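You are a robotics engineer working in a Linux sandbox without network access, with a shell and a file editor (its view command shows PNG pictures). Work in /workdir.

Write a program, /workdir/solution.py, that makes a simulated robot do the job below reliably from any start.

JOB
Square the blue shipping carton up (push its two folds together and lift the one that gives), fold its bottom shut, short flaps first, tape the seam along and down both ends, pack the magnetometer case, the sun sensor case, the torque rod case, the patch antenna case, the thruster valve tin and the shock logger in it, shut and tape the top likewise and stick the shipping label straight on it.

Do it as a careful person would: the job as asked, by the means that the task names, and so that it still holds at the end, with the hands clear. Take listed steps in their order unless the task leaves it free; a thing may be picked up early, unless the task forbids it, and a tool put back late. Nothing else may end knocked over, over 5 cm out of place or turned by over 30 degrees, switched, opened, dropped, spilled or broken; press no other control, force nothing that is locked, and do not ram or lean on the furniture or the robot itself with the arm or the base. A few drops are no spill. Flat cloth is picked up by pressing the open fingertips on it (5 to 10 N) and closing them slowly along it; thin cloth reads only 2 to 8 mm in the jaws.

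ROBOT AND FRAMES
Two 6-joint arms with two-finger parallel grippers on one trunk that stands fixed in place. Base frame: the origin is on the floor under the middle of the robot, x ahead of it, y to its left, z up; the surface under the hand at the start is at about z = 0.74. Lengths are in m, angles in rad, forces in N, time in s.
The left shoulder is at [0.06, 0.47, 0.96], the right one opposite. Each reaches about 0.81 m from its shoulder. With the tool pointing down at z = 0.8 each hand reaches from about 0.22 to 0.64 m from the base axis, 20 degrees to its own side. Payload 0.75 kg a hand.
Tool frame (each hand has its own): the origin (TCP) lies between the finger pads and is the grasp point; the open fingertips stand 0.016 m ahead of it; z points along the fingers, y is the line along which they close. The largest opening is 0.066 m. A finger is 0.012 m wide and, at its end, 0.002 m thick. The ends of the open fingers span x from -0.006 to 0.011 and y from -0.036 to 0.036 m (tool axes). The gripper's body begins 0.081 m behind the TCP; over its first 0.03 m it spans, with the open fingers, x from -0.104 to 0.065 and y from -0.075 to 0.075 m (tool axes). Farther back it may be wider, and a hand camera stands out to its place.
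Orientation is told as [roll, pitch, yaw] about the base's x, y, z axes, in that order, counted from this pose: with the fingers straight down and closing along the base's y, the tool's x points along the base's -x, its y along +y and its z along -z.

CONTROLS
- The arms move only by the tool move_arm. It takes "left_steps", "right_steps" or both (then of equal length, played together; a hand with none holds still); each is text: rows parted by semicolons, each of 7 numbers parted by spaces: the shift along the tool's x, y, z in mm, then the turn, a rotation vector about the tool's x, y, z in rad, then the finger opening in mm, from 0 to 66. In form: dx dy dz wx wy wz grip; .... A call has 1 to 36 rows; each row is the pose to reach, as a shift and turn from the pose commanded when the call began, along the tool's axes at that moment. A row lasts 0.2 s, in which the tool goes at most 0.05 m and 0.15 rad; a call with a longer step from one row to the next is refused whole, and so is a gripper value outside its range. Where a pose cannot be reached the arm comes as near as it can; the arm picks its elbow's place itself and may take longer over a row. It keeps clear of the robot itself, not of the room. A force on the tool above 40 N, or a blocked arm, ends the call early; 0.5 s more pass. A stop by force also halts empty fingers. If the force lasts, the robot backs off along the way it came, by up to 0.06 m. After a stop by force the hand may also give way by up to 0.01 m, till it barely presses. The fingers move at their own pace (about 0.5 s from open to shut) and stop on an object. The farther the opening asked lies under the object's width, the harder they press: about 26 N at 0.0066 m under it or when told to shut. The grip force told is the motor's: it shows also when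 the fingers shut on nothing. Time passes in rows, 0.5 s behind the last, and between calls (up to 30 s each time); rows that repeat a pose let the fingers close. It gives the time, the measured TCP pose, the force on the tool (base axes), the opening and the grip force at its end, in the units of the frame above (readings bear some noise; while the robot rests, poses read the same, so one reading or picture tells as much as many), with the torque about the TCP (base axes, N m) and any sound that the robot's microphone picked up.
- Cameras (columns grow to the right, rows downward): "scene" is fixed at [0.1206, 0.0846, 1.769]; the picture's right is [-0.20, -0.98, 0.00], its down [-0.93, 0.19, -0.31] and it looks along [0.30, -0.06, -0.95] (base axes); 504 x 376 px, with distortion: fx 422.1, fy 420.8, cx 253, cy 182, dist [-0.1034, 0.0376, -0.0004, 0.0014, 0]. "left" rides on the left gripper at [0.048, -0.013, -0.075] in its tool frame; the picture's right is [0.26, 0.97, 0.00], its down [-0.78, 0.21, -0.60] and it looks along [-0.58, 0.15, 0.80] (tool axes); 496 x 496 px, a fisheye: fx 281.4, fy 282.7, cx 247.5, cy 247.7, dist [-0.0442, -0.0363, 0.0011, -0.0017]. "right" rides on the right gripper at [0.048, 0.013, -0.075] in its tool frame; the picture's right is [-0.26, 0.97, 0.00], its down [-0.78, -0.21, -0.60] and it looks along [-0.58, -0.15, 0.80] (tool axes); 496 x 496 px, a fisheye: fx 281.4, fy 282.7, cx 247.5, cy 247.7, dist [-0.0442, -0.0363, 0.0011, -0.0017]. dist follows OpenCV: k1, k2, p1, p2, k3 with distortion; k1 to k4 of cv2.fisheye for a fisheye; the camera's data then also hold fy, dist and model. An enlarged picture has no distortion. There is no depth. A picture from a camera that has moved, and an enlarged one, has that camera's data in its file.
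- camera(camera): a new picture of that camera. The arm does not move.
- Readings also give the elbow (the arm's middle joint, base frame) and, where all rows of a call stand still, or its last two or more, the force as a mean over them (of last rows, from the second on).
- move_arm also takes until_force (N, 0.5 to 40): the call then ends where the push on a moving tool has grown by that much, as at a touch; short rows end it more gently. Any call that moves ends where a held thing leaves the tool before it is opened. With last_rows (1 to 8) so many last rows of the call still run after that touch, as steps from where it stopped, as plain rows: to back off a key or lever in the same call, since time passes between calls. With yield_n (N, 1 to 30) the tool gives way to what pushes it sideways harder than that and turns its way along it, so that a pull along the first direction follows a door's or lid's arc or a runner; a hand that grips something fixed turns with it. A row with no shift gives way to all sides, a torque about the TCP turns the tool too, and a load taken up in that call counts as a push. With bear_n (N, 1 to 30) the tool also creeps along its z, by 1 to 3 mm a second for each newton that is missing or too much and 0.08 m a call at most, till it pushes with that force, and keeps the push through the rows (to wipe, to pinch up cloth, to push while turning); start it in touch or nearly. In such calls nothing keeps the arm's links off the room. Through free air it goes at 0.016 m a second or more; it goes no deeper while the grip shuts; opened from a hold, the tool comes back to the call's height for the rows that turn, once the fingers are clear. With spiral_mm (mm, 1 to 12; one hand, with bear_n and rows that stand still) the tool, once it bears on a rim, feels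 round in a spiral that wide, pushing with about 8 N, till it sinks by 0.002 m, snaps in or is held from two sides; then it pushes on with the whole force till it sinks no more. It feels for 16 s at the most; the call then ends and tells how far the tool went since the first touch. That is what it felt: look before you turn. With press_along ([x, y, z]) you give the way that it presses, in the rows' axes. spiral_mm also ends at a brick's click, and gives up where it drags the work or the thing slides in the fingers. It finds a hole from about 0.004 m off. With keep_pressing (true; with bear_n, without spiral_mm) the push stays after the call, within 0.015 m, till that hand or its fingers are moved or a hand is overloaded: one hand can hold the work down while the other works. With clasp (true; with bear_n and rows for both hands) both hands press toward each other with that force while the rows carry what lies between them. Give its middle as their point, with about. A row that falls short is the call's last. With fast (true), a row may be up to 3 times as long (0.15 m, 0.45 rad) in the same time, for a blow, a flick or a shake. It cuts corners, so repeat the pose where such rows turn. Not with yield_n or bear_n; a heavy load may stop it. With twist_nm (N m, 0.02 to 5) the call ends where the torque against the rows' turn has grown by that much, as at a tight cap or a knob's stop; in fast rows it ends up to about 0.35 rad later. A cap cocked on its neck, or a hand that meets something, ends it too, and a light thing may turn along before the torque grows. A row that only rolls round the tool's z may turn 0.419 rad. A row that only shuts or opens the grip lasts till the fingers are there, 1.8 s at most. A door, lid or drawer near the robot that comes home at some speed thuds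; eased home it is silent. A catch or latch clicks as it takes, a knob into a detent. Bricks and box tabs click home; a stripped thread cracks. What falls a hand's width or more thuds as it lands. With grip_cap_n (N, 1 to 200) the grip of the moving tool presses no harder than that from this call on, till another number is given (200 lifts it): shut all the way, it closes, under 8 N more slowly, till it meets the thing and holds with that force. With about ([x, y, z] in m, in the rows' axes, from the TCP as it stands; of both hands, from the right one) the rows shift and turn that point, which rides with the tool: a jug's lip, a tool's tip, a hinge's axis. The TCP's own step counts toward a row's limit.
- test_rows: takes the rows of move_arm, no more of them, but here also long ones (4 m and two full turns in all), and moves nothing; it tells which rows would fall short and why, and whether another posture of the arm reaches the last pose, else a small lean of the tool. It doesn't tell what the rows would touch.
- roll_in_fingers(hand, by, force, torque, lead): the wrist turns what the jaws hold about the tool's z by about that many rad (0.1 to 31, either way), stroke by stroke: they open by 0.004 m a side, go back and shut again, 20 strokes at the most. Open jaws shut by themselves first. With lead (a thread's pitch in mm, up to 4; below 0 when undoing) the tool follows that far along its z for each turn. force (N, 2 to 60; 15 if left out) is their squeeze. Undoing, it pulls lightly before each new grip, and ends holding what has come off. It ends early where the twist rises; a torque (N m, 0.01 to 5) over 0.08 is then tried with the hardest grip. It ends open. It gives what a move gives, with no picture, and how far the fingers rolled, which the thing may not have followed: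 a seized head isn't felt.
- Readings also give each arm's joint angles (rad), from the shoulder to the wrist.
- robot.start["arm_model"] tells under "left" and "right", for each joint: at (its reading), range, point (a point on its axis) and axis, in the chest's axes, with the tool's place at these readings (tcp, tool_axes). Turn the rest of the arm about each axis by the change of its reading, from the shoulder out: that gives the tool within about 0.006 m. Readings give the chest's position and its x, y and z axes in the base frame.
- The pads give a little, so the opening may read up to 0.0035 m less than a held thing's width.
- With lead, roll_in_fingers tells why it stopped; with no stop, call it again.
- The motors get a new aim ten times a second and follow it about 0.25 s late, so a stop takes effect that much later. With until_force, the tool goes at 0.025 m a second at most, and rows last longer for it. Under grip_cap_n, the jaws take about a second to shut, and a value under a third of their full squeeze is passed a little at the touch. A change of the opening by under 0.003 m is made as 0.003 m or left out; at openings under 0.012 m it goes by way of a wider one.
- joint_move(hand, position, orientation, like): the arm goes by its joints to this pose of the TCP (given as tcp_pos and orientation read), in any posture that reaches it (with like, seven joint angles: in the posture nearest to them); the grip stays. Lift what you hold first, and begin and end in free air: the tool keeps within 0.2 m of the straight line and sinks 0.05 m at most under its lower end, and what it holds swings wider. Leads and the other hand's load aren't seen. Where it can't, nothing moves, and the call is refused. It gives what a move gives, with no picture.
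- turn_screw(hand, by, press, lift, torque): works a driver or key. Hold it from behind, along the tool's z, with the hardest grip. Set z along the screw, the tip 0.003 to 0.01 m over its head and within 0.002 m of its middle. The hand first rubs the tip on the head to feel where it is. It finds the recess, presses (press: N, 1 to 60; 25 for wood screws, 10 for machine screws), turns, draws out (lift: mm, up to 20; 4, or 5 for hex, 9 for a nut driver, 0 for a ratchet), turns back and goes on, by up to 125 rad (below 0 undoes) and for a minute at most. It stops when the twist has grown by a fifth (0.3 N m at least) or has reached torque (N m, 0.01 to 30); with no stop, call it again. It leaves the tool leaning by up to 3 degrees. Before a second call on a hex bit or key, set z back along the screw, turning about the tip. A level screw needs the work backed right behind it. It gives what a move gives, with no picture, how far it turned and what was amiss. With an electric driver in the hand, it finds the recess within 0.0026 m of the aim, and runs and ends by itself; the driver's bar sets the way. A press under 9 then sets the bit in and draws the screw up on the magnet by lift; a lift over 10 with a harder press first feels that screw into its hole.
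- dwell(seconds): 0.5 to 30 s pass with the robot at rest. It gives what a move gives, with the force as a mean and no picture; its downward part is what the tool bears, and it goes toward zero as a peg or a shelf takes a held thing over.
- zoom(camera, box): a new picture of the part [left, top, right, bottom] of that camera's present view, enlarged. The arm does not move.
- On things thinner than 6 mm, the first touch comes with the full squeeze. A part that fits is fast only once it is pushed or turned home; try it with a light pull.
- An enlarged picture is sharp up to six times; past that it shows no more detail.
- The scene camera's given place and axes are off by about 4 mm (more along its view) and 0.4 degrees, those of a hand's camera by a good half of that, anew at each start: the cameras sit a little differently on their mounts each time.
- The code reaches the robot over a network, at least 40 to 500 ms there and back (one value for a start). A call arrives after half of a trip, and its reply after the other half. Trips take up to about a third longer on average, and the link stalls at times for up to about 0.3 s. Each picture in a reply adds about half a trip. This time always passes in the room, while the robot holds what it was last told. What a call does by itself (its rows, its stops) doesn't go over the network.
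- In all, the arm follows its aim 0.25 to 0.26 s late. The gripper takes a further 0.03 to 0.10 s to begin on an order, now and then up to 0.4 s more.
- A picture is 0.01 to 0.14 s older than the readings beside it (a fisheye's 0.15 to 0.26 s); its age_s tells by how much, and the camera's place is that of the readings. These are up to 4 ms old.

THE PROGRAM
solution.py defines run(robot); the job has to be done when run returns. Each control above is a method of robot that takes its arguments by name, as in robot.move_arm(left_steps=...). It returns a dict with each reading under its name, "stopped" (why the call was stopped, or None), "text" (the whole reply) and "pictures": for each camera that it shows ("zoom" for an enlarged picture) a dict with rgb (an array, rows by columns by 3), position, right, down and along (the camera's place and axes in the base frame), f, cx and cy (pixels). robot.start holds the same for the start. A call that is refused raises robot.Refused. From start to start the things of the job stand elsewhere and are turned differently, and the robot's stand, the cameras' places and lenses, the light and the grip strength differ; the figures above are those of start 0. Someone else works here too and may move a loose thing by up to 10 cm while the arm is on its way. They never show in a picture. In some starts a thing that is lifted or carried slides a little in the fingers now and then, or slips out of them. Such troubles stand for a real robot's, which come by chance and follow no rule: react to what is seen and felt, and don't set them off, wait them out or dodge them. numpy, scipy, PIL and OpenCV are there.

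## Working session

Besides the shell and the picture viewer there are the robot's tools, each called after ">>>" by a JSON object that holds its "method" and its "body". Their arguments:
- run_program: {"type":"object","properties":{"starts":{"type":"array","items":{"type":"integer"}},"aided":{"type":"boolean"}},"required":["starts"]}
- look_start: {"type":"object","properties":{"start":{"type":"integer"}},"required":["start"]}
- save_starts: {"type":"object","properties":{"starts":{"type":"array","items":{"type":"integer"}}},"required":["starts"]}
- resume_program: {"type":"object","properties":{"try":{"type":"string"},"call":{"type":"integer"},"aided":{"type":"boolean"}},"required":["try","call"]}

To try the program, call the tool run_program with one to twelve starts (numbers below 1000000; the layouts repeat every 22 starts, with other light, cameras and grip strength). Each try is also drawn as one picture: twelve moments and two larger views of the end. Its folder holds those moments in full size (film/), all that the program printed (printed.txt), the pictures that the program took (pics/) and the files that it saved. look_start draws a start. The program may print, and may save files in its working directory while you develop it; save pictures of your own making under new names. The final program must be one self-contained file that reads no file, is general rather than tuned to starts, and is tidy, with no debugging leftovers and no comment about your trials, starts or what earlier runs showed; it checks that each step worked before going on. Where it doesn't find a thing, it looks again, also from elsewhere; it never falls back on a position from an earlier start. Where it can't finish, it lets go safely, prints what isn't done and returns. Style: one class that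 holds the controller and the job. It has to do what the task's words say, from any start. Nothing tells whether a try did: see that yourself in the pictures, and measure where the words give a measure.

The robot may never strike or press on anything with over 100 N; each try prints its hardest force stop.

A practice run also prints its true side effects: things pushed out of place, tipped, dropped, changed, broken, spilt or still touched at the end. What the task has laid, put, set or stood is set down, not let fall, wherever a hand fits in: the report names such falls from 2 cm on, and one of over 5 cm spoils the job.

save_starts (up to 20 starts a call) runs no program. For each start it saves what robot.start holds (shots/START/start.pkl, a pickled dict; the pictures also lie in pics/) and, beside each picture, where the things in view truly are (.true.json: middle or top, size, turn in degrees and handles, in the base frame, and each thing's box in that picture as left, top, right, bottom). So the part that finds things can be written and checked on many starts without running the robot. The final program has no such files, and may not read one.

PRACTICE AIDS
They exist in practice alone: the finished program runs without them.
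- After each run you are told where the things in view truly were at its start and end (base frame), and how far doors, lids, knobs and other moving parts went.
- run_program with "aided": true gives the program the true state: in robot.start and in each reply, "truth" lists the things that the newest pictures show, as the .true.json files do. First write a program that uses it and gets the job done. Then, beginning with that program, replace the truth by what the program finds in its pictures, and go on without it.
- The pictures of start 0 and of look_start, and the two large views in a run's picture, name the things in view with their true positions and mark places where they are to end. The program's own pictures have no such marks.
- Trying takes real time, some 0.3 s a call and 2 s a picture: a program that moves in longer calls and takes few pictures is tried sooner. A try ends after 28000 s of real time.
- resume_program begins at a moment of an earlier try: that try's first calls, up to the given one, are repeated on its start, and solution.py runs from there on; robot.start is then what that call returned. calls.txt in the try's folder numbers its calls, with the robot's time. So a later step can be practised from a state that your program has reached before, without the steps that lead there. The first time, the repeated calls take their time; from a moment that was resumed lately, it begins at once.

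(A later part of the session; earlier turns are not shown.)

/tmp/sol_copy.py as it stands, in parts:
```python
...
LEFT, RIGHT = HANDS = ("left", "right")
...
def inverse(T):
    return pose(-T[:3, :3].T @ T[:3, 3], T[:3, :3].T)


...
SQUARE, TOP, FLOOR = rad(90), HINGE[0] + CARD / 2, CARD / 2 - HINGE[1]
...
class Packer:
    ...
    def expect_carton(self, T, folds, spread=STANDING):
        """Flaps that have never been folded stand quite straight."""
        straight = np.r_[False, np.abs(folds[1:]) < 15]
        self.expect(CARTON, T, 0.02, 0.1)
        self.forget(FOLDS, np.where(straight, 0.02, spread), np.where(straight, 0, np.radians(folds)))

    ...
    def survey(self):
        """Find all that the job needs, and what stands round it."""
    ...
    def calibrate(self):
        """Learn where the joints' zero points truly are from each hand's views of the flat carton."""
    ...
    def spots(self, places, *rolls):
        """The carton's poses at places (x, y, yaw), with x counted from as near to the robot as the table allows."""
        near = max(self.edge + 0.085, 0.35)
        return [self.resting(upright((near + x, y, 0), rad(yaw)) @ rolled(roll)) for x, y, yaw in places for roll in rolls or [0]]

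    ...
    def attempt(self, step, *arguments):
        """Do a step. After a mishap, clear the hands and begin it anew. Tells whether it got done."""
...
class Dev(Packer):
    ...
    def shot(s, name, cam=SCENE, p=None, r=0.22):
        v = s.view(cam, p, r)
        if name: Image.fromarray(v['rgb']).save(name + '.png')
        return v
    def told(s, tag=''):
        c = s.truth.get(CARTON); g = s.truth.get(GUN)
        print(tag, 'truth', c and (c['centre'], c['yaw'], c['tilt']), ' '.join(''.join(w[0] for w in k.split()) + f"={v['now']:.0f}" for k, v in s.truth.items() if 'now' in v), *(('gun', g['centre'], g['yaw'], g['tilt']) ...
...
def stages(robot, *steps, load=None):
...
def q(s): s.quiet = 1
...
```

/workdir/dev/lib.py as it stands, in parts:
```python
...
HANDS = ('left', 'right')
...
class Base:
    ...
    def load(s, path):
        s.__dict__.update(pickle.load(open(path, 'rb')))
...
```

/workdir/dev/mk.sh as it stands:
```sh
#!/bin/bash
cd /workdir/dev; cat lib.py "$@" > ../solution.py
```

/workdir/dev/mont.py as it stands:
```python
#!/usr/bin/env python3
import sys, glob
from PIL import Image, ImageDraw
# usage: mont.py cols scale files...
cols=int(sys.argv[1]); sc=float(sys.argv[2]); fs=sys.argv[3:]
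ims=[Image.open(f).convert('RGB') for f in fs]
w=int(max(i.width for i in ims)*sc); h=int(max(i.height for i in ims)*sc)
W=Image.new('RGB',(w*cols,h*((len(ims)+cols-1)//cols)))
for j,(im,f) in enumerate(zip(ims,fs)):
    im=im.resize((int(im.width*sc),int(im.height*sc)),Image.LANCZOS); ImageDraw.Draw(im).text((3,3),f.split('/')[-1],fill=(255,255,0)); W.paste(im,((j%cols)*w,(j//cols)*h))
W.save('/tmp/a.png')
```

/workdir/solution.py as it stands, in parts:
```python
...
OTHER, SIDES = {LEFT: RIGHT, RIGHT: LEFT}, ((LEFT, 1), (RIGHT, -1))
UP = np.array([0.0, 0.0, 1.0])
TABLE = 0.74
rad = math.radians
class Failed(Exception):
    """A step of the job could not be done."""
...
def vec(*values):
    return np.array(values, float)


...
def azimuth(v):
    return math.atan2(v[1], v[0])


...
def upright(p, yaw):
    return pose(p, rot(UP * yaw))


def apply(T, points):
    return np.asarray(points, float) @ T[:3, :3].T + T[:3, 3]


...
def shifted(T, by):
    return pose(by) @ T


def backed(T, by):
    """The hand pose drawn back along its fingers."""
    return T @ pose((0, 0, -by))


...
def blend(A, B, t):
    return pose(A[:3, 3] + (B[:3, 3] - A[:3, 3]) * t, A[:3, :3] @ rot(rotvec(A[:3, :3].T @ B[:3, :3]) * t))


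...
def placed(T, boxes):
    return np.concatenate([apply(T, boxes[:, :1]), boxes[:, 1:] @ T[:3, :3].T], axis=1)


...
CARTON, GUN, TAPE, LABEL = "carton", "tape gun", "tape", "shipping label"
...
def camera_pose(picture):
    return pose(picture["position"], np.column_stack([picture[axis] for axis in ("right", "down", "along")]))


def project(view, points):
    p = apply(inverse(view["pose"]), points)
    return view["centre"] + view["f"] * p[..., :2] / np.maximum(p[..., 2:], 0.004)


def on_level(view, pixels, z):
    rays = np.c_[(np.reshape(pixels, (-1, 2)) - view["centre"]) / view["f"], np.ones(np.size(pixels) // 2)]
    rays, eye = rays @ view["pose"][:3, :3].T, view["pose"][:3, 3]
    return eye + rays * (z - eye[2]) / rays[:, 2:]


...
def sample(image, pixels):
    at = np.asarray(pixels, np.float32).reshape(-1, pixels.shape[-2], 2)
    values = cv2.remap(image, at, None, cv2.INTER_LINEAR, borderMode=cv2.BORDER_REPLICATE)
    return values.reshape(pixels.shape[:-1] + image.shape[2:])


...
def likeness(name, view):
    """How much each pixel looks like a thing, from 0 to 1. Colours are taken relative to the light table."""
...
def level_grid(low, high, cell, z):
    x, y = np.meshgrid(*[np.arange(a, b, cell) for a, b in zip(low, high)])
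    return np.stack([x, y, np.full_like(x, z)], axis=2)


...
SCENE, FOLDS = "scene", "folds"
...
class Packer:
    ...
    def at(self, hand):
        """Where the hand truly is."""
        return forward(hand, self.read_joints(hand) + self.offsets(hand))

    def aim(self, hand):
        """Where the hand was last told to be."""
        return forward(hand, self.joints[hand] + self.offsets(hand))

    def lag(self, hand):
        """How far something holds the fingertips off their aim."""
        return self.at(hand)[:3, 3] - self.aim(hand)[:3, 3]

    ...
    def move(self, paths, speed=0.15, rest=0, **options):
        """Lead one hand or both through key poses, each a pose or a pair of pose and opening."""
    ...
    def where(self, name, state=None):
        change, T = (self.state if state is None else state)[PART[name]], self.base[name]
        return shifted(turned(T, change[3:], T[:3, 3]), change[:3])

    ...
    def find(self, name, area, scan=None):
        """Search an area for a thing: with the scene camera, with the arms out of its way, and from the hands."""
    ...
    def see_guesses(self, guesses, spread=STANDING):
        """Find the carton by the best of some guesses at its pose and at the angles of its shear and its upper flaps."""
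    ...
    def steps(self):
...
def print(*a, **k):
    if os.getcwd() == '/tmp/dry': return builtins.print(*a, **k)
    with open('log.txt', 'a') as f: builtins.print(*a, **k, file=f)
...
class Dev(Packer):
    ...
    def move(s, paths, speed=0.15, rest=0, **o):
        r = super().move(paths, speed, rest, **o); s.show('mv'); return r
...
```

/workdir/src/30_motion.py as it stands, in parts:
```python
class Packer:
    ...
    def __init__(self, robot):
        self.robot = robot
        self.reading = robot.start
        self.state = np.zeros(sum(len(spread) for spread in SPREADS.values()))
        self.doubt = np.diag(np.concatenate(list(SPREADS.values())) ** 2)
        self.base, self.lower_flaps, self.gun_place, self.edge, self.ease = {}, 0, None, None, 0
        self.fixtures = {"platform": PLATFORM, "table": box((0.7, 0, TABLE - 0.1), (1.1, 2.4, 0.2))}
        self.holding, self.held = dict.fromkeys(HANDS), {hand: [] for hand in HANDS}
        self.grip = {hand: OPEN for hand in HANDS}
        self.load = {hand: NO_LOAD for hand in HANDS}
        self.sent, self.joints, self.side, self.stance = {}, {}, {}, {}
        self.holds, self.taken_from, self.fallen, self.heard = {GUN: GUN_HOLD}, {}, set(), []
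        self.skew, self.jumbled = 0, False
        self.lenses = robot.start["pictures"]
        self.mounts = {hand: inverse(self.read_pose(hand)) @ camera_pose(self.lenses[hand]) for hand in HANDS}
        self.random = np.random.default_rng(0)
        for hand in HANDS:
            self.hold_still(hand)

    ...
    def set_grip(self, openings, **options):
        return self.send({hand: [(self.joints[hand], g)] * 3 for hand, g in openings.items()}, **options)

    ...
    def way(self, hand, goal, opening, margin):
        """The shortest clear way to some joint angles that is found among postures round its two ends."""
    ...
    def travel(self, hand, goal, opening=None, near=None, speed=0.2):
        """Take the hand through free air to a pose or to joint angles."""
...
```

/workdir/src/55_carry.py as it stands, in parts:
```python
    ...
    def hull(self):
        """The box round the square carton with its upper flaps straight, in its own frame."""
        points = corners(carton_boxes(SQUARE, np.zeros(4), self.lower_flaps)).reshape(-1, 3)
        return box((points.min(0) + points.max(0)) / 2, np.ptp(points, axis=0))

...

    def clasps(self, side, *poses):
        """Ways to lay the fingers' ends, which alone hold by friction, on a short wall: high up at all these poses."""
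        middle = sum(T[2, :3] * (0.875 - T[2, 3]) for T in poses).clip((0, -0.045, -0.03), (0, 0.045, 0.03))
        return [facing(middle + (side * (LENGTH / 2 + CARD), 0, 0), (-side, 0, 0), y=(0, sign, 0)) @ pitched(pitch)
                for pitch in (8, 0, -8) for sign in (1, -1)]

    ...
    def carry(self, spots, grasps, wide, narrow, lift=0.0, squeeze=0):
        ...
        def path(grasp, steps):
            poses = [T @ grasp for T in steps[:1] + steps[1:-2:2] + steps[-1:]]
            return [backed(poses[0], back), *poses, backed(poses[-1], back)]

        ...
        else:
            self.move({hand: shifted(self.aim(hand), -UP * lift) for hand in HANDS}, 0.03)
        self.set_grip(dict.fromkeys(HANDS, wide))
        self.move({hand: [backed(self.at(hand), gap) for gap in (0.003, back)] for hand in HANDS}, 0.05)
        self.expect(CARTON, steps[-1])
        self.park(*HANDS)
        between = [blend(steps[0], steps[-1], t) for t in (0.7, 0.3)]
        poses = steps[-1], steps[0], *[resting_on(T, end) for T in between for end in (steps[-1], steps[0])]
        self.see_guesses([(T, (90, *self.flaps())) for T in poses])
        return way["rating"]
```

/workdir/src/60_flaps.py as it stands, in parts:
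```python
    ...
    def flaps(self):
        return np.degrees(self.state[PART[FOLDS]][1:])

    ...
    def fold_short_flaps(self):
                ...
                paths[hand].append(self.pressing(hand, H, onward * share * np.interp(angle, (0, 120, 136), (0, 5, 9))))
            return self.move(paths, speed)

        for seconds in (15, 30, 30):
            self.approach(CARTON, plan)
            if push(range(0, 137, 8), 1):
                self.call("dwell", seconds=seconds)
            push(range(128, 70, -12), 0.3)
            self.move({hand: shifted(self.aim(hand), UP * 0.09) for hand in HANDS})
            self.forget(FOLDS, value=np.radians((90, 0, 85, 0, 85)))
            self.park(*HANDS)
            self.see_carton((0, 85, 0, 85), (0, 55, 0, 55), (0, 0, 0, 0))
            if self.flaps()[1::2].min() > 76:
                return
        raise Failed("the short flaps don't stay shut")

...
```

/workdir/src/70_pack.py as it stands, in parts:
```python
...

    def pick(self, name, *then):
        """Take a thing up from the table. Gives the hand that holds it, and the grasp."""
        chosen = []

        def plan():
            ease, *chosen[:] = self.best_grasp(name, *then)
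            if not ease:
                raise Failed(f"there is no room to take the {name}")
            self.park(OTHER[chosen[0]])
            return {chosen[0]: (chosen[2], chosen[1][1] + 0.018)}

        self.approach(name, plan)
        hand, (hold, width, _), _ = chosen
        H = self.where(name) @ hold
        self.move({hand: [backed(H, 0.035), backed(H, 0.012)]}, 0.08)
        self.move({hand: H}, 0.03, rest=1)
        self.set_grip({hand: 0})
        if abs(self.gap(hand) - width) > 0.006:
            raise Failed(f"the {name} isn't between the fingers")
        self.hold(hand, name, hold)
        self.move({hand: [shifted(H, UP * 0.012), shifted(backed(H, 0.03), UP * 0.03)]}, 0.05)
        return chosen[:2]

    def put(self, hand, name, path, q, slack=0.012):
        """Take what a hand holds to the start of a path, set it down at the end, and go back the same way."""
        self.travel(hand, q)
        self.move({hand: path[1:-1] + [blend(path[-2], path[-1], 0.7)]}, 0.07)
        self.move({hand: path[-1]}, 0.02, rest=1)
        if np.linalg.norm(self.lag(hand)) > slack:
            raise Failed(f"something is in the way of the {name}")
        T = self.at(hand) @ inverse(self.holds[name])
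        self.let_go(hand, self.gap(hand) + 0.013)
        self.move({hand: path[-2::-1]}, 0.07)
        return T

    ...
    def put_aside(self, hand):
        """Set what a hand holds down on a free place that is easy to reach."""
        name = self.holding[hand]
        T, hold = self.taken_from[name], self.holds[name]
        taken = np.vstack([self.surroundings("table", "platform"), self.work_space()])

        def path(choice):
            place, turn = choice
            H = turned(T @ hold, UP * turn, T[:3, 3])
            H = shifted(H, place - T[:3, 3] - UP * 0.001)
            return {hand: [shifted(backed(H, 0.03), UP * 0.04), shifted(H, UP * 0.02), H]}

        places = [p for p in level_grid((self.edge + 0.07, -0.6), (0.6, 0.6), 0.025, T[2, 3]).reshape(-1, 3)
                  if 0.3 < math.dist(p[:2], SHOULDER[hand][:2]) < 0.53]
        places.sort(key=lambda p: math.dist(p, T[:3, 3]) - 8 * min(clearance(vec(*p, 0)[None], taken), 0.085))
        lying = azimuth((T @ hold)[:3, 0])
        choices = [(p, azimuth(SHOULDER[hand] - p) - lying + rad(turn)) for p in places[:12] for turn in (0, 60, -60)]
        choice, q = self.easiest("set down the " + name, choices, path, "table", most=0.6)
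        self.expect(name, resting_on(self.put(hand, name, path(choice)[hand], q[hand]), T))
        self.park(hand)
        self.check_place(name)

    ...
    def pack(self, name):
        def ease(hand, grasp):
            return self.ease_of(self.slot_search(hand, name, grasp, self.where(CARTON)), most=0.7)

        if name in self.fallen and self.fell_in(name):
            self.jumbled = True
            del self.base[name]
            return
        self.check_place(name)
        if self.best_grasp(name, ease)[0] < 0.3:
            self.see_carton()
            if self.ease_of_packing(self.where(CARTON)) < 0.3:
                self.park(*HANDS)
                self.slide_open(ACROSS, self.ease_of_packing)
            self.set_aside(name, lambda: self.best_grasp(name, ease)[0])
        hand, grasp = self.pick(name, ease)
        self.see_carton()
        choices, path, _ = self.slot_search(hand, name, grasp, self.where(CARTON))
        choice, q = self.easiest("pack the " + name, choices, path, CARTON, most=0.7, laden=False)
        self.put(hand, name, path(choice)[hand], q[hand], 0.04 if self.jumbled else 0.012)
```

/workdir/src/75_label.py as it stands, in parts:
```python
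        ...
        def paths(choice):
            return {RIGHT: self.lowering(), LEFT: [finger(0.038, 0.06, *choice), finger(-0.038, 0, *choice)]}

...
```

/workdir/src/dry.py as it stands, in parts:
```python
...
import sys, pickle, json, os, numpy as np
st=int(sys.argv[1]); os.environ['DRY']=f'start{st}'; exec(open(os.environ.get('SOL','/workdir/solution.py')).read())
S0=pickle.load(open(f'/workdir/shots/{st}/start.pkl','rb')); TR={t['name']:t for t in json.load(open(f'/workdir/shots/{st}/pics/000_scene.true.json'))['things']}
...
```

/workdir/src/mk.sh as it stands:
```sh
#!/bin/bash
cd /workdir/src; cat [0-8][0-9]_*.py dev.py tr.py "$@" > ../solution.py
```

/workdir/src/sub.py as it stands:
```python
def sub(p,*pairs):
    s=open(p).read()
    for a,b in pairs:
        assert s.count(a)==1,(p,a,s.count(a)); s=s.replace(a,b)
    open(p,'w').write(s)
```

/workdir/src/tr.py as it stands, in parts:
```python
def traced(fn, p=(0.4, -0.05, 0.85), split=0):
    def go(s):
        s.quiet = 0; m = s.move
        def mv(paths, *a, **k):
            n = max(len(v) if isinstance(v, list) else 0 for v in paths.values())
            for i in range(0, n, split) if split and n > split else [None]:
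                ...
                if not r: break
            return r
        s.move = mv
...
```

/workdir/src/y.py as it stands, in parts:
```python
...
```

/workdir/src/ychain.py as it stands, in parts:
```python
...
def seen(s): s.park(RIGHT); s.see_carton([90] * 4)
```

```bash
cd /workdir/runs/102_start32; ls pics | sed -n '200,206p'; ls pics | wc -l; python3 /workdir/dev/mont.py 3 1 f0368_carton.png f0369_carton.png f0370_carton.png f0392_carton.png f0410_carton.png f0430_carton.png; sed -n 70,185p /workdir/src/10_sight.py
```

```text
420_zoom.png
421_zoom.json
421_zoom.png
422_zoom.json
422_zoom.png
423_zoom.json
423_zoom.png
498
def rim_points(boxes, edge, share):
    ends = corners(boxes)[:, EDGES].reshape(-1, 2, 3)[edge]
    return ends[:, 0] * (1 - share) + ends[:, 1] * share


def find_edges(view, likeness, pixels, normals, reach):
    """How far along its normal each pixel is from where the likeness ends (or nan), and whether that place is in sight."""
    step = np.maximum(reach / 10, 1)
    t = np.arange(-14, 15)
    at = pixels[:, None] + normals[:, None] * (step[:, None] * t)[..., None]
    like, colour = sample(likeness, at), sample(view["rgb"].astype(np.float32), at)
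    hidden = (sample(view["hidden"], at) > 0) | (at < 1).any(2) | (at > np.subtract(likeness.shape[::-1], 2)).any(2)
    k, rows = np.arange(4, len(t) - 4), np.arange(len(pixels))
    blind = hidden[:, k - 3] | hidden[:, k] | hidden[:, k + 3]
    drop = np.where(blind, 0, sum(like[:, k - j] - like[:, k + j] for j in (1, 2, 3)) / 3)
    best = (drop - 0.25 * np.abs(t[k]) * (step / reach)[:, None]).argmax(1)
    strip = colour[rows[:, None], k[best, None] + np.arange(-4, 5)]
    inner, outer = strip[:, :2].mean(1, keepdims=True), strip[:, -2:].mean(1, keepdims=True)
    cover = ((strip[:, 2:7] - outer) * (inner - outer)).sum(2) / (((inner - outer) ** 2).sum(2) + 1)
    offset = (t[k[best]] - 2.5 + np.clip(cover, 0, 1).sum(1)) * step
    return np.where(drop[rows, best] > 0.4, offset, np.nan), ~blind[:, len(k) // 2]


HUES = {CARTON: (210, 25), GUN: (15, 30), TAPE: (30, 20), MAGNETOMETER: (137, 30), SUN_SENSOR: (48, 12), ROD: (260, 25), LOGGER: (23, 13)}


def likeness(name, view):
    """How much each pixel looks like a thing, from 0 to 1. Colours are taken relative to the light table."""
    image = cv2.GaussianBlur(view["rgb"].astype(np.float32), (0, 0), 0.7)
    plain = image[np.ptp(image, axis=2) < 0.25 * image.max(2)]
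    if len(plain) > 1000:
        image = image * 160 / np.percentile(plain, 75, axis=0).astype(np.float32)
    hue, saturation, value = cv2.split(cv2.cvtColor(image / 160, cv2.COLOR_RGB2HSV))
    if name == TIN:
        return np.clip((0.75 - value) / 0.22, 0, 1) * np.clip((0.25 - saturation) / 0.1, 0, 1) * (value > 0.28)
    if name == LABEL:
        return np.clip((image.min(2) / 160 - 0.4) / 0.45, 0, 1)
    saturation *= value / (value + 0.08)
    vivid, dark = np.clip((saturation - 0.15) / 0.2, 0, 1), np.clip((0.55 - value) / 0.25, 0, 1)
    own = dark * (value < 0.3) * (1 - vivid)
    if name != ANTENNA:
        own = vivid * np.clip((HUES[name][1] - np.abs(wrap(hue - HUES[name][0], 360))) / 5, 0, 1)
    if name in ITEMS:
        band = 2 + int(0.005 * view["f"] / (view["pose"][2, 3] - TABLE))
        return np.maximum(vivid, dark) * (cv2.dilate(cv2.blur(own, (2, 2)), None, iterations=band) > 0.3)
    return np.maximum(own, dark * (1 - vivid)) if name == GUN else own


def around(point, reach):
    return np.array([point[:2] - reach, point[:2] + reach])


def level_grid(low, high, cell, z):
    x, y = np.meshgrid(*[np.arange(a, b, cell) for a, b in zip(low, high)])
    return np.stack([x, y, np.full_like(x, z)], axis=2)


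def likely_places(view, like, boxes, middle, area, turns):
    """The best few (score, x, y, turn) in an area at which the outline of boxes, turned about a middle, would match a view."""
    size = np.linalg.norm(corners(boxes) - middle, axis=2).max()
    cell = max(0.0015, size / 60)
    half = int(1.6 * size / cell) + 5
    grid = level_grid(area[0] - half * cell, area[1] + half * cell, cell, middle[2])
    pixels = project(view, grid)
    level = sample(like, pixels) * (sample(view["hidden"], pixels) == 0)
    ray = grid.mean((0, 1)) - view["pose"][:3, 3]
    scores = []
    for turn in turns:
        points = (corners(boxes) - middle) @ rot(UP * turn).T
        mask = filled((2 * half + 1,) * 2, (points - points[..., 2:] * ray / ray[2])[..., :2] / cell + half) // 255
        inner, outer = mask - cv2.erode(mask, None, iterations=3), cv2.dilate(mask, None, iterations=4) - mask
        scores.append(cv2.filter2D(level, -1, inner / inner.sum() - outer / outer.sum())[half:-half, half:-half])
    best, places = np.max(scores, axis=0), []
    while len(places) < 3 and best.max() > 0.12:
        row, column = np.unravel_index(best.argmax(), best.shape)
        turn = turns[np.argmax([score[row, column] for score in scores])]
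        places.append((best[row, column], *grid[row + half, column + half, :2], turn))
        cv2.circle(best, (int(column), int(row)), half // 2, 0, -1)
    return places


def table_edge(view):
    """The x of the table's near edge: the last place, going away from the robot, where the level grows much lighter."""
    grid = level_grid((0.12, -0.45), (0.4, 0.45), 0.002, TABLE)
    light = sample(view["rgb"].max(2).astype(np.float32), project(view, grid))
    rise = np.median(light[:, 5:] - light[:, :-5], axis=0) / np.median(light[:, -20:])
    return grid[0, 2 + np.flatnonzero(rise >= min(0.1, rise.max()))[-1], 0]


def board_foot(view, others):
    """The pose of the foot of the board with the instructions: the nearest long dark line behind the things."""
    grid = level_grid((0.5, -0.55), (0.95, 0.55), 0.002, TABLE)
    pixels = project(view, grid)
    lines = cv2.morphologyEx(sample(view["rgb"].max(2), pixels), cv2.MORPH_BLACKHAT, np.ones((1, 7), np.uint8))
    lines = np.minimum(lines, 12) * (cv2.dilate(sample(silhouette(view, others), pixels), None, iterations=4) == 0)
    turns, scores = np.radians(np.arange(-30, 31)), []
    for turn in turns:
        line = filled((201, 201), [100 + np.outer((-95, 95), heading(turn + SQUARE)[:2])])
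        scores.append(cv2.filter2D(lines.astype(np.float32), -1, line / line.sum(), borderType=cv2.BORDER_CONSTANT))
    turn, row, column = np.unravel_index(np.argmax(scores), np.shape(scores))
    column = np.flatnonzero(scores[turn][row] > 0.6 * np.max(scores))[0]
    return upright(grid[row, column], turns[turn])


# What is estimated on the way: each arm's zero points and the play in its joints, each camera's shift and turn on
# its mount, each thing's shift and turn from where it was taken to be, and the carton's shear and upper flaps.
SCENE, FOLDS = "scene", "folds"
SPREADS = {FOLDS: np.ones(5), ("mount", SCENE): vec(0.003, 0.003, 0.006, 0.005, 0.005, 0.005),
           **{("mount", hand): vec(0.0015, 0.0015, 0.0015, 0.003, 0.003, 0.003) for hand in HANDS},
           **{("zero", hand): vec(0.015, 0.012, 0.012, 0.045, 0.04, 0.04) for hand in HANDS},
           **{("play", hand): vec(0.003, 0.003, 0.003, 0.005, 0.005, 0.005) for hand in HANDS},
           **{name: np.ones(6) for name in (CARTON, *SHAPES)}}
PART = {key: slice(end - len(spread), end)
        for (key, spread), end in zip(SPREADS.items(), np.cumsum([len(s) for s in SPREADS.values()]))}
EXACT = 1e-4
LYING, STANDING = [0.15] + [0.02] * 4, [0.04] + [0.15] * 4  # how unsure a guess at the shear and the flaps is
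```

View /tmp/a.png

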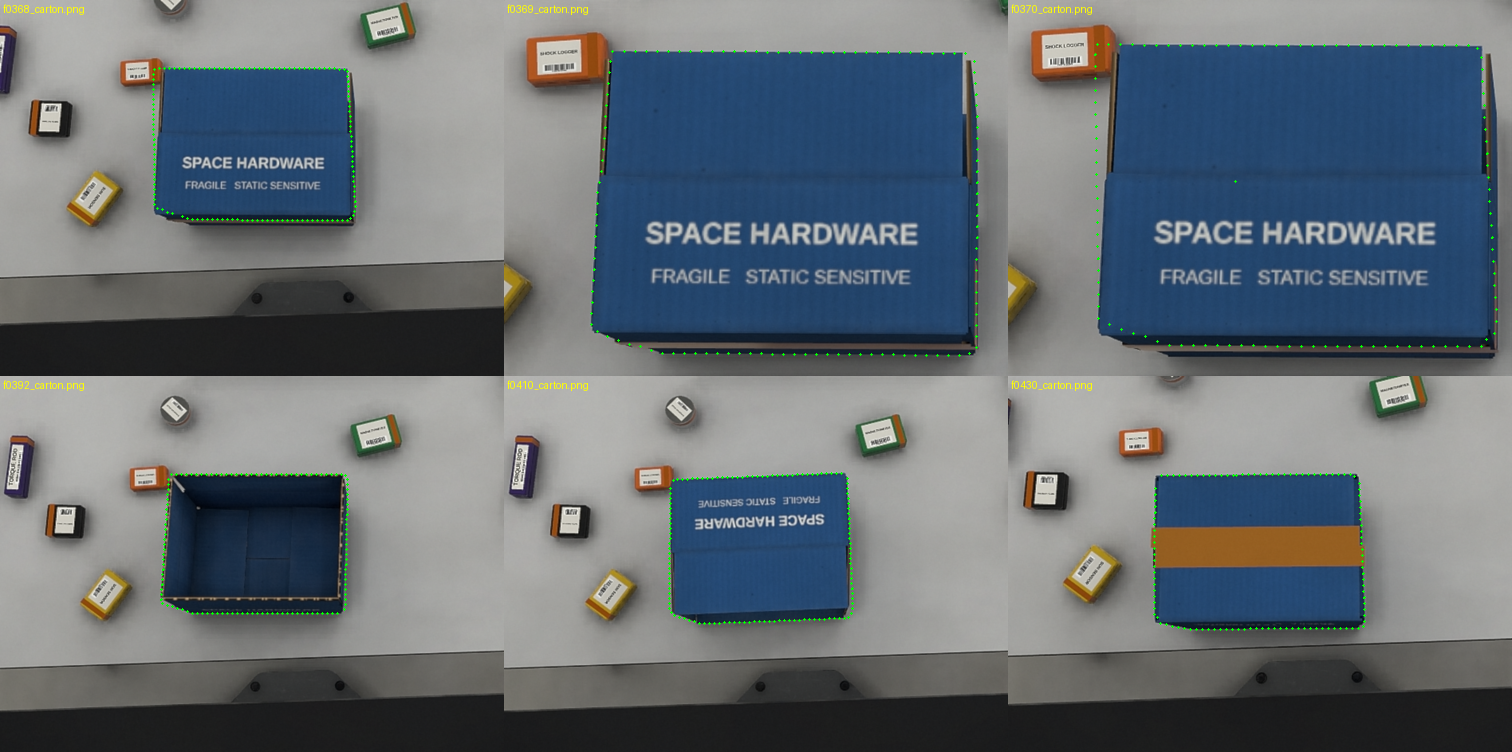

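```bash
cd /workdir/runs; grep -B12 -A8 "STOP" 102_start29/log.txt | cut -c1-200 | tail -24; grep "magnetometer" 102_start29/printed.txt | head -3; echo; grep -B7 -A5 "112 thud" 102_start27/log.txt | cut -c1-200; sed -n 110,113p 102_start27/calls.txt | cut -c1-200
```

```text
[284] t=748 mv | l [0.335 0.124 0.827] e[ 4  6 -4] F[-5 20  4] g60.3 | r [ 0.34  -0.125  0.83 ] e[ 9 -7 -1] F[ -3 -20   3] g60.5
[285] t=749 mv | l [0.335 0.123 0.827] e[4 5 2] F[-8 23 10] g60.3 | r [ 0.34  -0.125  0.827] e[ 9 -8  2] F[ -2 -23   8] g60.5
[287] t=752 mv | l [0.334 0.157 0.83 ] e[-2 -1 -1] F[ 3 -2 -4] g60.0 | r [ 0.339 -0.159  0.833] e[-1  1  1] F[ 2  2 -4] g60.3
  [291] fit carton scene 0.92 [ 0.381 -0.002  0.792] 91.1 [88.  1.  0.  0.  2.] 
 truth ([0.457, -0.004, 0.792], -89.0, 90) lbf=90 fbf=90 lw=92 bbf=90 bw=88 ltf=0 ftf=0 btf=1 rw=92 rbf=90 rtf=-0
checkpoint s7 call 291
NOTE 0.38,-0.00,91 
== 8 pack the magnetometer case
  [292] fit magnetometer scene 0.87 [0.318 0.267 0.754] 14.8  
  easiest take the magnetometer case ['T', 0.05, 0] {'l': (0.86, [-0.7, 0.2, 2.2, 0.0, 0.8, -0.9])}
  [295] fit magnetometer left 0.98 [0.317 0.269 0.754] 14.2  [ 0.9 -0.2  0.7 -1.6 -3.9  2.4]
[296] t=777 mv | l [0.32  0.266 0.767] e[ 3 -3  9] F[-6  4 24] g65.1 | r [ 0.15  -0.612  1.046] e[ 0 -1  3] F[ 1 -1 -2] g60.3
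[297] t=778 STOP stopped in row 4 (left hand): the force on the tool passed its limit at 42 N (the readings are from  | l [0.325 0.262 0.766] e[ 8 -7 20] F[0 0 6] g66.0 | r [ 0.15  -0.612  1.046] e[ 0
[299] t=780 mv | l [0.325 0.262 0.766] e[0 0 0] F[-1  1  1] g66.0 | r [ 0.15  -0.612  1.046] e[0 0 0] F[ 0  2 -2] g60.3
Mishap: the magnetometer case isn't between the fingers.
[302] t=786 mv | l [0.326 0.261 0.84 ] e[ 1 -1  1] F[ 0  0 -4] g15.0 | r [ 0.15  -0.612  1.047] e[0 0 1] F[ 0  0 -1] g60.3
  [304] fit magnetometer scene 0.22 [0.32  0.266 0.754] 13.8  
  [306] fit magnetometer scene 0.88 [0.33  0.223 0.754] 13.7  
  easiest take the magnetometer case ['T', 0.05, 0] {'l': (0.99, [-0.7, 0.3, 2.0, 0.0, 0.9, -1.0])}
  [309] fit magnetometer left 0.99 [0.33  0.224 0.754] 13.3  [ 0.9 -0.2  0.7 -1.6 -4.   2.4]
[310] t=799 mv | l [0.329 0.225 0.758] e[-1  1  0] F[ 2 -1  2] g66.0 | r [ 0.15  -0.612  1.047] e[0 0 1] F[0 1 0] g60.3

  easiest fold the short flaps 0 {'l': (0.99, [-0.5, 0.0, 2.1, -0.9, 0.9, 0.1])}
  easiest fold the short flaps 0 {'r': (0.99, [0.5, 0.0, 2.1, 0.9, 0.9, -0.0])}
  [105] fit carton left 0.90 [ 0.354 -0.     0.876] 88.1 [90.  0. -1. -1.  1.] [ 0.2 -0.1  0.2  2.5 -0.1  1.5]
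  [107] fit carton right 0.87 [0.358 0.    0.876] 88.9 [91.  0. -1. -1.  1.] [ 1.8 -0.1  0.1 -3.4 -3.6  0.3]
[108] t=232 mv | l [0.36  0.117 0.864] e[ 1 -3  4] F[ 2 -3  5] g60.4 | r [ 0.354 -0.117  0.864] e[0 2 4] F[2 3 5] g58.3
[110] t=250 mv | l [0.36  0.101 0.914] e[ 1  2 -3] F[ 0  3 -5] g60.6/2 | r [ 0.355 -0.101  0.916] e[ 0 -3 -1] F[-2 -3 -4] g59.5/3
[111] t=251 mv | l [0.362 0.101 1.006] e[ 2  2 -1] F[ 0  3 -4] g60.6/2 | r [ 0.358 -0.101  1.006] e[ 2 -3 -1] F[-1 -4 -4] g59.3/2
      <112 thud>
  [114] fit carton scene 0.97 [0.348 0.041 0.876] 89.1 [89.  1. 87. -2. 90.] 
  [115] fit magnetometer scene 0.58 [0.481 0.211 0.754] 98.0  
  [115] fit sun scene 0.88 [0.449 0.364 0.753] 106.1  
  [115] fit torque scene 0.26 [0.592 0.184 0.754] 161.7  
  [116] fit torque scene 0.97 [0.591 0.183 0.754] 161.5  
110 249.9 s move_arm
111 251.3 s move_arm
112 256.4 s move_arm
113 261.5 s move_arm
```

```bash
cd /workdir/src; cat > /tmp/e1.py <<'E'
import sys; sys.path.insert(0,'/workdir/src')
from sub import sub
sub('60_flaps.py',('''            self.move({hand: shifted(self.aim(hand), UP * 0.09) for hand in HANDS})
''','''            out = self.where(CARTON)[:3, 0] * 0.012
            self.move({hand: [shifted(self.at(hand), out * side + UP * up) for up in (0.006, 0.09)] for hand, side in SIDES}, 0.08)
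'''))
sub('55_carry.py',('''    def clasps(self, side, *poses):''','''    def upper_side(self, T):
        """Which side of the taped carton is seen to be up near a pose: -1 its bottom, 0 a printed wall, 1 its open top.

        Its outline is much the same in all three cases.
        """
        middle = upright((*placed(T, self.hull())[0, 0, :2], TABLE + 0.18), azimuth(T[:3, 0]))
        top = apply(middle, level_grid((-0.09, -0.066), (0.09, 0.066), 0.003, 0))
        view = self.view(SCENE, top, 0.15)
        tape, letters = [sample(likeness(name, view), project(view, top)).mean() for name in (TAPE, LABEL)]
        return -1 if tape > 0.15 else 0 if letters > 0.015 else 1

    def clasps(self, side, *poses):'''),
('''        self.see_guesses([(T, (90, *self.flaps())) for T in poses])
''','''        if squeeze and self.lower_flaps:
            up = self.upper_side(steps[-1])
            poses = [T for T in poses if round(T[2, 2]) == up] or poses
        self.see_guesses([(T, (90, *self.flaps())) for T in poses])
'''))
sub('70_pack.py',('''        self.move({hand: [backed(H, 0.035), backed(H, 0.012)]}, 0.08)
        self.move({hand: H}, 0.03, rest=1)
''','''        if not self.lower(hand, [backed(H, 0.035), backed(H, 0.012), H], 0.008):
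            raise Failed(f"the fingers don't get round the {name}")
'''),
('''        self.move({hand: path[1:-1] + [blend(path[-2], path[-1], 0.7)]}, 0.07)
        self.move({hand: path[-1]}, 0.02, rest=1)
        if np.linalg.norm(self.lag(hand)) > slack:
''','''        if not self.lower(hand, [*path[1:-1], blend(path[-2], path[-1], 0.7), path[-1]], slack):
'''),
('''    def pick(self, name, *then):''','''    def lower(self, hand, path, slack):
        """Lead a hand down a path, slowly at the end. Tells whether nothing held it back by more than the slack."""
        return all(self.move({hand: keys}, speed, rest) and np.linalg.norm(self.lag(hand)) < slack
                   for keys, speed, rest in ((path[:-1], 0.07, 0), (path[-1:], 0.025, 1)))

    def pick(self, name, *then):'''))
E
python3 /tmp/e1.py; cat > /tmp/t.py <<'E'
import re,glob,json,os
exec(open('/workdir/solution.py').read())
from builtins import print
for d in sorted(glob.glob('/workdir/runs/10[02]_start*')):
    L=open(d+'/log.txt').read()
    if '== 7' not in L: continue
    sec=L[L.index('== 7'):]; sec=sec[:sec.find('== 8')]; seen=set(); o=[]
    for n,sh,x,y,z,yaw in re.findall(r'\[(\d+)\] fit carton scene (\S+) \[ *(\S+) +(\S+) +(\S+) *\] (\S+)',sec):
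        if n in seen: continue
        seen.add(n); f=f'{d}/pics/{int(n):03d}_zoom'
        if not os.path.exists(f+'.json'): continue
        j=json.load(open(f+'.json')); v=dict(rgb=np.array(Image.open(f+'.png').convert('RGB')),pose=camera_pose(j),f=j['f'],centre=vec(j['cx'],j['cy']))
        m=likeness(CARTON,v)>0.5; r,c=np.nonzero(m); p=on_level(v,[np.median(c),np.median(r)],0.92)[0]
        top=apply(upright((*p[:2],0.92),rad(float(yaw))),level_grid((-0.09,-0.066),(0.09,0.066),0.003,0))
        o.append((z,*[round(float(sample(likeness(k,v),project(v,top)).mean()),3) for k in (TAPE,LABEL)]))
    print(os.path.basename(d),o[:8])
E
./mk.sh y.py; cd /tmp/dry; python3 /tmp/t.py; cd /workdir/runs; grep -h -A4 "easiest take the \(magn\|sun\|torq\|patch\|thru\|shock\)" 102_start2*/log.txt 102_start3[04]/log.txt | grep " mv " | sed 's/\[ *[-0-9. ]*\] e/e/g' | awk '{print}' | grep -o "e\[[^]]*\]" | tr -d 'e[]' | awk '{n=sqrt($1*$1+$2*$2+$3*$3); h[int(n)]++} END{for(k in h) print k,h[k]}' | sort -n | tr '\n' ';'
```

```text
100_start0 []
100_start13 [('0.876', 0.082, 0.374), ('0.828', 0.352, 0.038)]
100_start14 []
100_start6 []
100_start9 []
102_start23 []
102_start24 []
102_start26 []
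102_start27 []
102_start29 []
102_start30 []
102_start32 [('0.876', 0.109, 0.086)]
102_start34 []
0 7;1 83;2 47;3 73;4 20;5 29;6 26;9 1;
```

```bash
cd /workdir/runs; cat 102_start23/pics/$(ls 102_start23/pics | grep json | sed -n 150p) | head -c 600; echo; ls 102_start23/pics | grep png | tr '\n' ' ' | cut -c1-300; echo; cat > /tmp/t2.py <<'E'
import re,glob,numpy as np
R={}
for d in sorted(glob.glob('/workdir/runs/102_start*')):
    if '32' in d[-2:]: continue
    L=open(d+'/log.txt').read().split('\n')
    for i,l in enumerate(L):
        m=re.search(r"easiest (take|pack) the (magn|sun|torq|patch|thru|shock).*\{'(l|r)'",l)
        if not m: continue
        k=0
        for x in L[i+1:i+8]:
            if 'easiest' in x: break
            if ' mv ' in x:
                e=re.findall(r'e\[([^]]*)\]',x)[m[3]=='r']; R.setdefault((m[1],k),[]).append(np.linalg.norm([float(v) for v in e.split()])); k+=1
for k,v in sorted(R.items()): print(k,len(v),np.round(np.sort(v)[-8:],1))
E
python3 /tmp/t2.py
```

```text
000_left.png 000_right.png 000_scene.png 007_zoom.png 008_zoom.png 009_zoom.png 010_zoom.png 011_zoom.png 012_zoom.png 013_zoom.png 015_zoom.png 016_zoom.png 017_zoom.png 018_zoom.png 019_zoom.png 020_zoom.png 022_zoom.png 026_zoom.png 030_zoom.png 034_zoom.png 038_zoom.png 044_zoom.png 047_zoom.png

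('pack', 0) 42 [ 2.4  2.4  2.8  2.8  3.3  3.6  4.2 11.4]
('pack', 1) 42 [ 3.2  3.2  3.6  3.6  3.6  3.6  5.4 10.3]
('pack', 2) 42 [2.2 2.2 2.4 2.8 3.  3.  3.2 4.2]
('take', 0) 49 [3.2 3.6 3.7 3.7 3.7 4.1 4.4 9.9]
('take', 1) 49 [3.  3.  3.  3.2 3.3 3.6 3.7 3.7]
('take', 2) 46 [3.7 3.7 3.7 4.1 4.6 4.7 5.1 5.2]cat: 102_start23/pics/: Is a directory
```

```bash
cd /workdir/runs; for d in 102_start2* 102_start3[04]; do grep -A3 "easiest pack the" $d/log.txt | grep -B1 -A1 "e\[[^]]*\b\(1[0-9]\|[7-9]\)\b[^]]*\]" | cut -c1-150 | sed "s/^/$d /"; done; ls 102_start23/pics | grep -c json; ls 102_start32/pics | grep -c json; python3 /workdir/dev/mont.py 4 0.8 102_start2*/p13.png 102_start3[04]/p13.png 102_start23/p17.png
```

```text
102_start34   easiest pack the sun sensor case [-1, 0, 0] {'l': (0.9, [-1.0, 0.5, 1.1, 0.3, 1.4, 0.5])}
102_start34 [304] t=800 mv | l [0.397 0.044 0.783] e[ 3 -1 11] F[ 0  0 10] g44.1/32 | r [ 0.151 -0.608  1.041] e[ 1  3 -2] F[ 1  0 -1] g59.8
102_start34 [305] t=802 mv | l [0.399 0.046 0.769] e[5 0 9] F[-3  6 11] g44.1/33 | r [ 0.151 -0.608  1.041] e[ 1  3 -2] F[0 0 0] g59.8
102_start34 [307] t=807 mv | l [0.4   0.043 0.97 ] e[ 1 -1  1] F[ 0 -1 -2] g57.0 | r [ 0.151 -0.608  1.041] e[ 1  3 -2] F[ 1 -1  0] g59.8
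136
249
```

View /tmp/a.png

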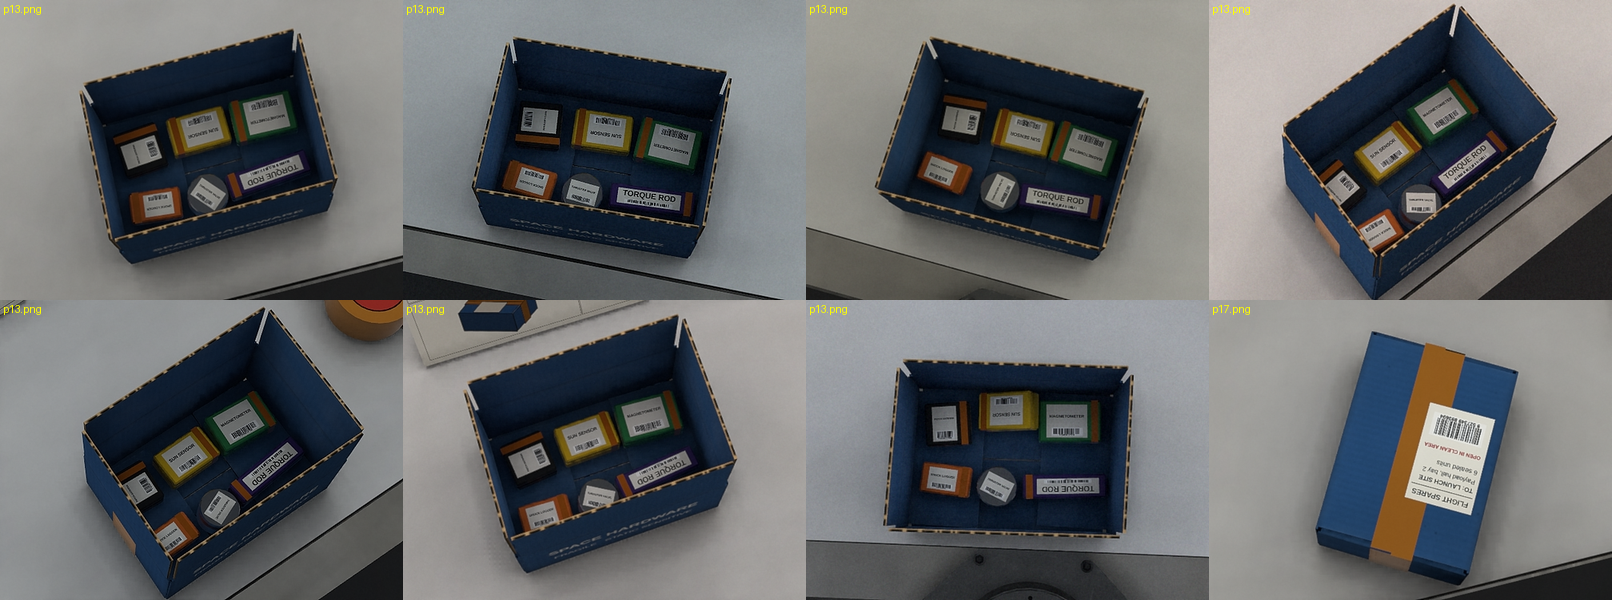

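```bash
cd /workdir/src; cat > /tmp/e1.py <<'E'
import sys; sys.path.insert(0,'/workdir/src')
from sub import sub
s=open('70_pack.py').read()
a=s.index('    def put(self'); b=s.index('        T = self.at(hand) @ inverse(self.holds[name])\n        self.let_go')
s=s[:a]+'''    def put(self, hand, name, path, q):
        """Take what a hand holds down a path, set it on what it meets in the last stretch, and go back the same way."""
        self.travel(hand, q)
        if not self.glide(hand, path[1:-1], 0.07, 0.012):
            raise Failed(f"something is in the way of the {name}")
        for t in (0.35, 0.7, 1):
            if not self.glide(hand, blend(path[-2], path[-1], t), 0.03):
                break
'''+s[b:]
a=s.index('    def lower(self'); b=s.index('    def pick(self')
s=s[:a]+'''    def glide(self, hand, path, speed, slack=0.008):
        """Lead a hand along a path. Tells whether nothing holds it back at the end."""
        return self.move({hand: path}, speed, rest=1) and np.linalg.norm(self.lag(hand)) < slack

'''+s[b:]
open('70_pack.py','w').write(s)
sub('70_pack.py',('''        if not self.lower(hand, [backed(H, 0.035), backed(H, 0.012), H], 0.008):''','''        if not (self.glide(hand, [backed(H, 0.035), backed(H, 0.012)], 0.07) and self.glide(hand, H, 0.03)):'''),
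('''            self.jumbled = True
''',''),(''', q[hand], 0.04 if self.jumbled else 0.012)''',''', q[hand])'''))
sub('30_motion.py',('''        self.skew, self.jumbled = 0, False
''','''        self.skew = 0
'''))
E
python3 /tmp/e1.py; cat > drop.py <<'E'
def run(robot):
    def go(s):
        s.survey(); s.calibrate(); s.gunlog = 1; s.told('first')
        s.lower_flaps = SQUARE; s.expect_carton(s.spots([(0, -0.1, 145)])[0], [90] * 5)
        k = int(abs(robot.start['left_tcp_pos'][0]) * 1e4)
        st = dict(n=0, which=k % 2, at=(k // 2) % 9); print('PLAN', st)
        swing, move = s.swing, s.move
        def dropping(paths, *a, **kw):
            s.move = move; p = paths[RIGHT][:st['at']]
            if p: move({RIGHT: p}, *a, **kw)
            s.set_grip({RIGHT: 0.034}); s.set_grip({RIGHT: 0})
        def sw(goal):
            if st['n'] == st['which']: s.move = dropping
            st['n'] += 1; swing(goal)
        s.swing = sw
        cl = s.clear_hands
        def clear():
            cl(); s.shot('g%03d' % s.n, SCENE, (0.42, -0.42, 0.76), 0.25); s.told('cleared')
        s.clear_hands = clear
        print('take', s.attempt(s.take_gun)); print('return', s.attempt(s.return_gun)); s.attempt(s.clear_hands)
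    stages(robot, go)
E
./mk.sh drop.py
```

```text
(no output)
```

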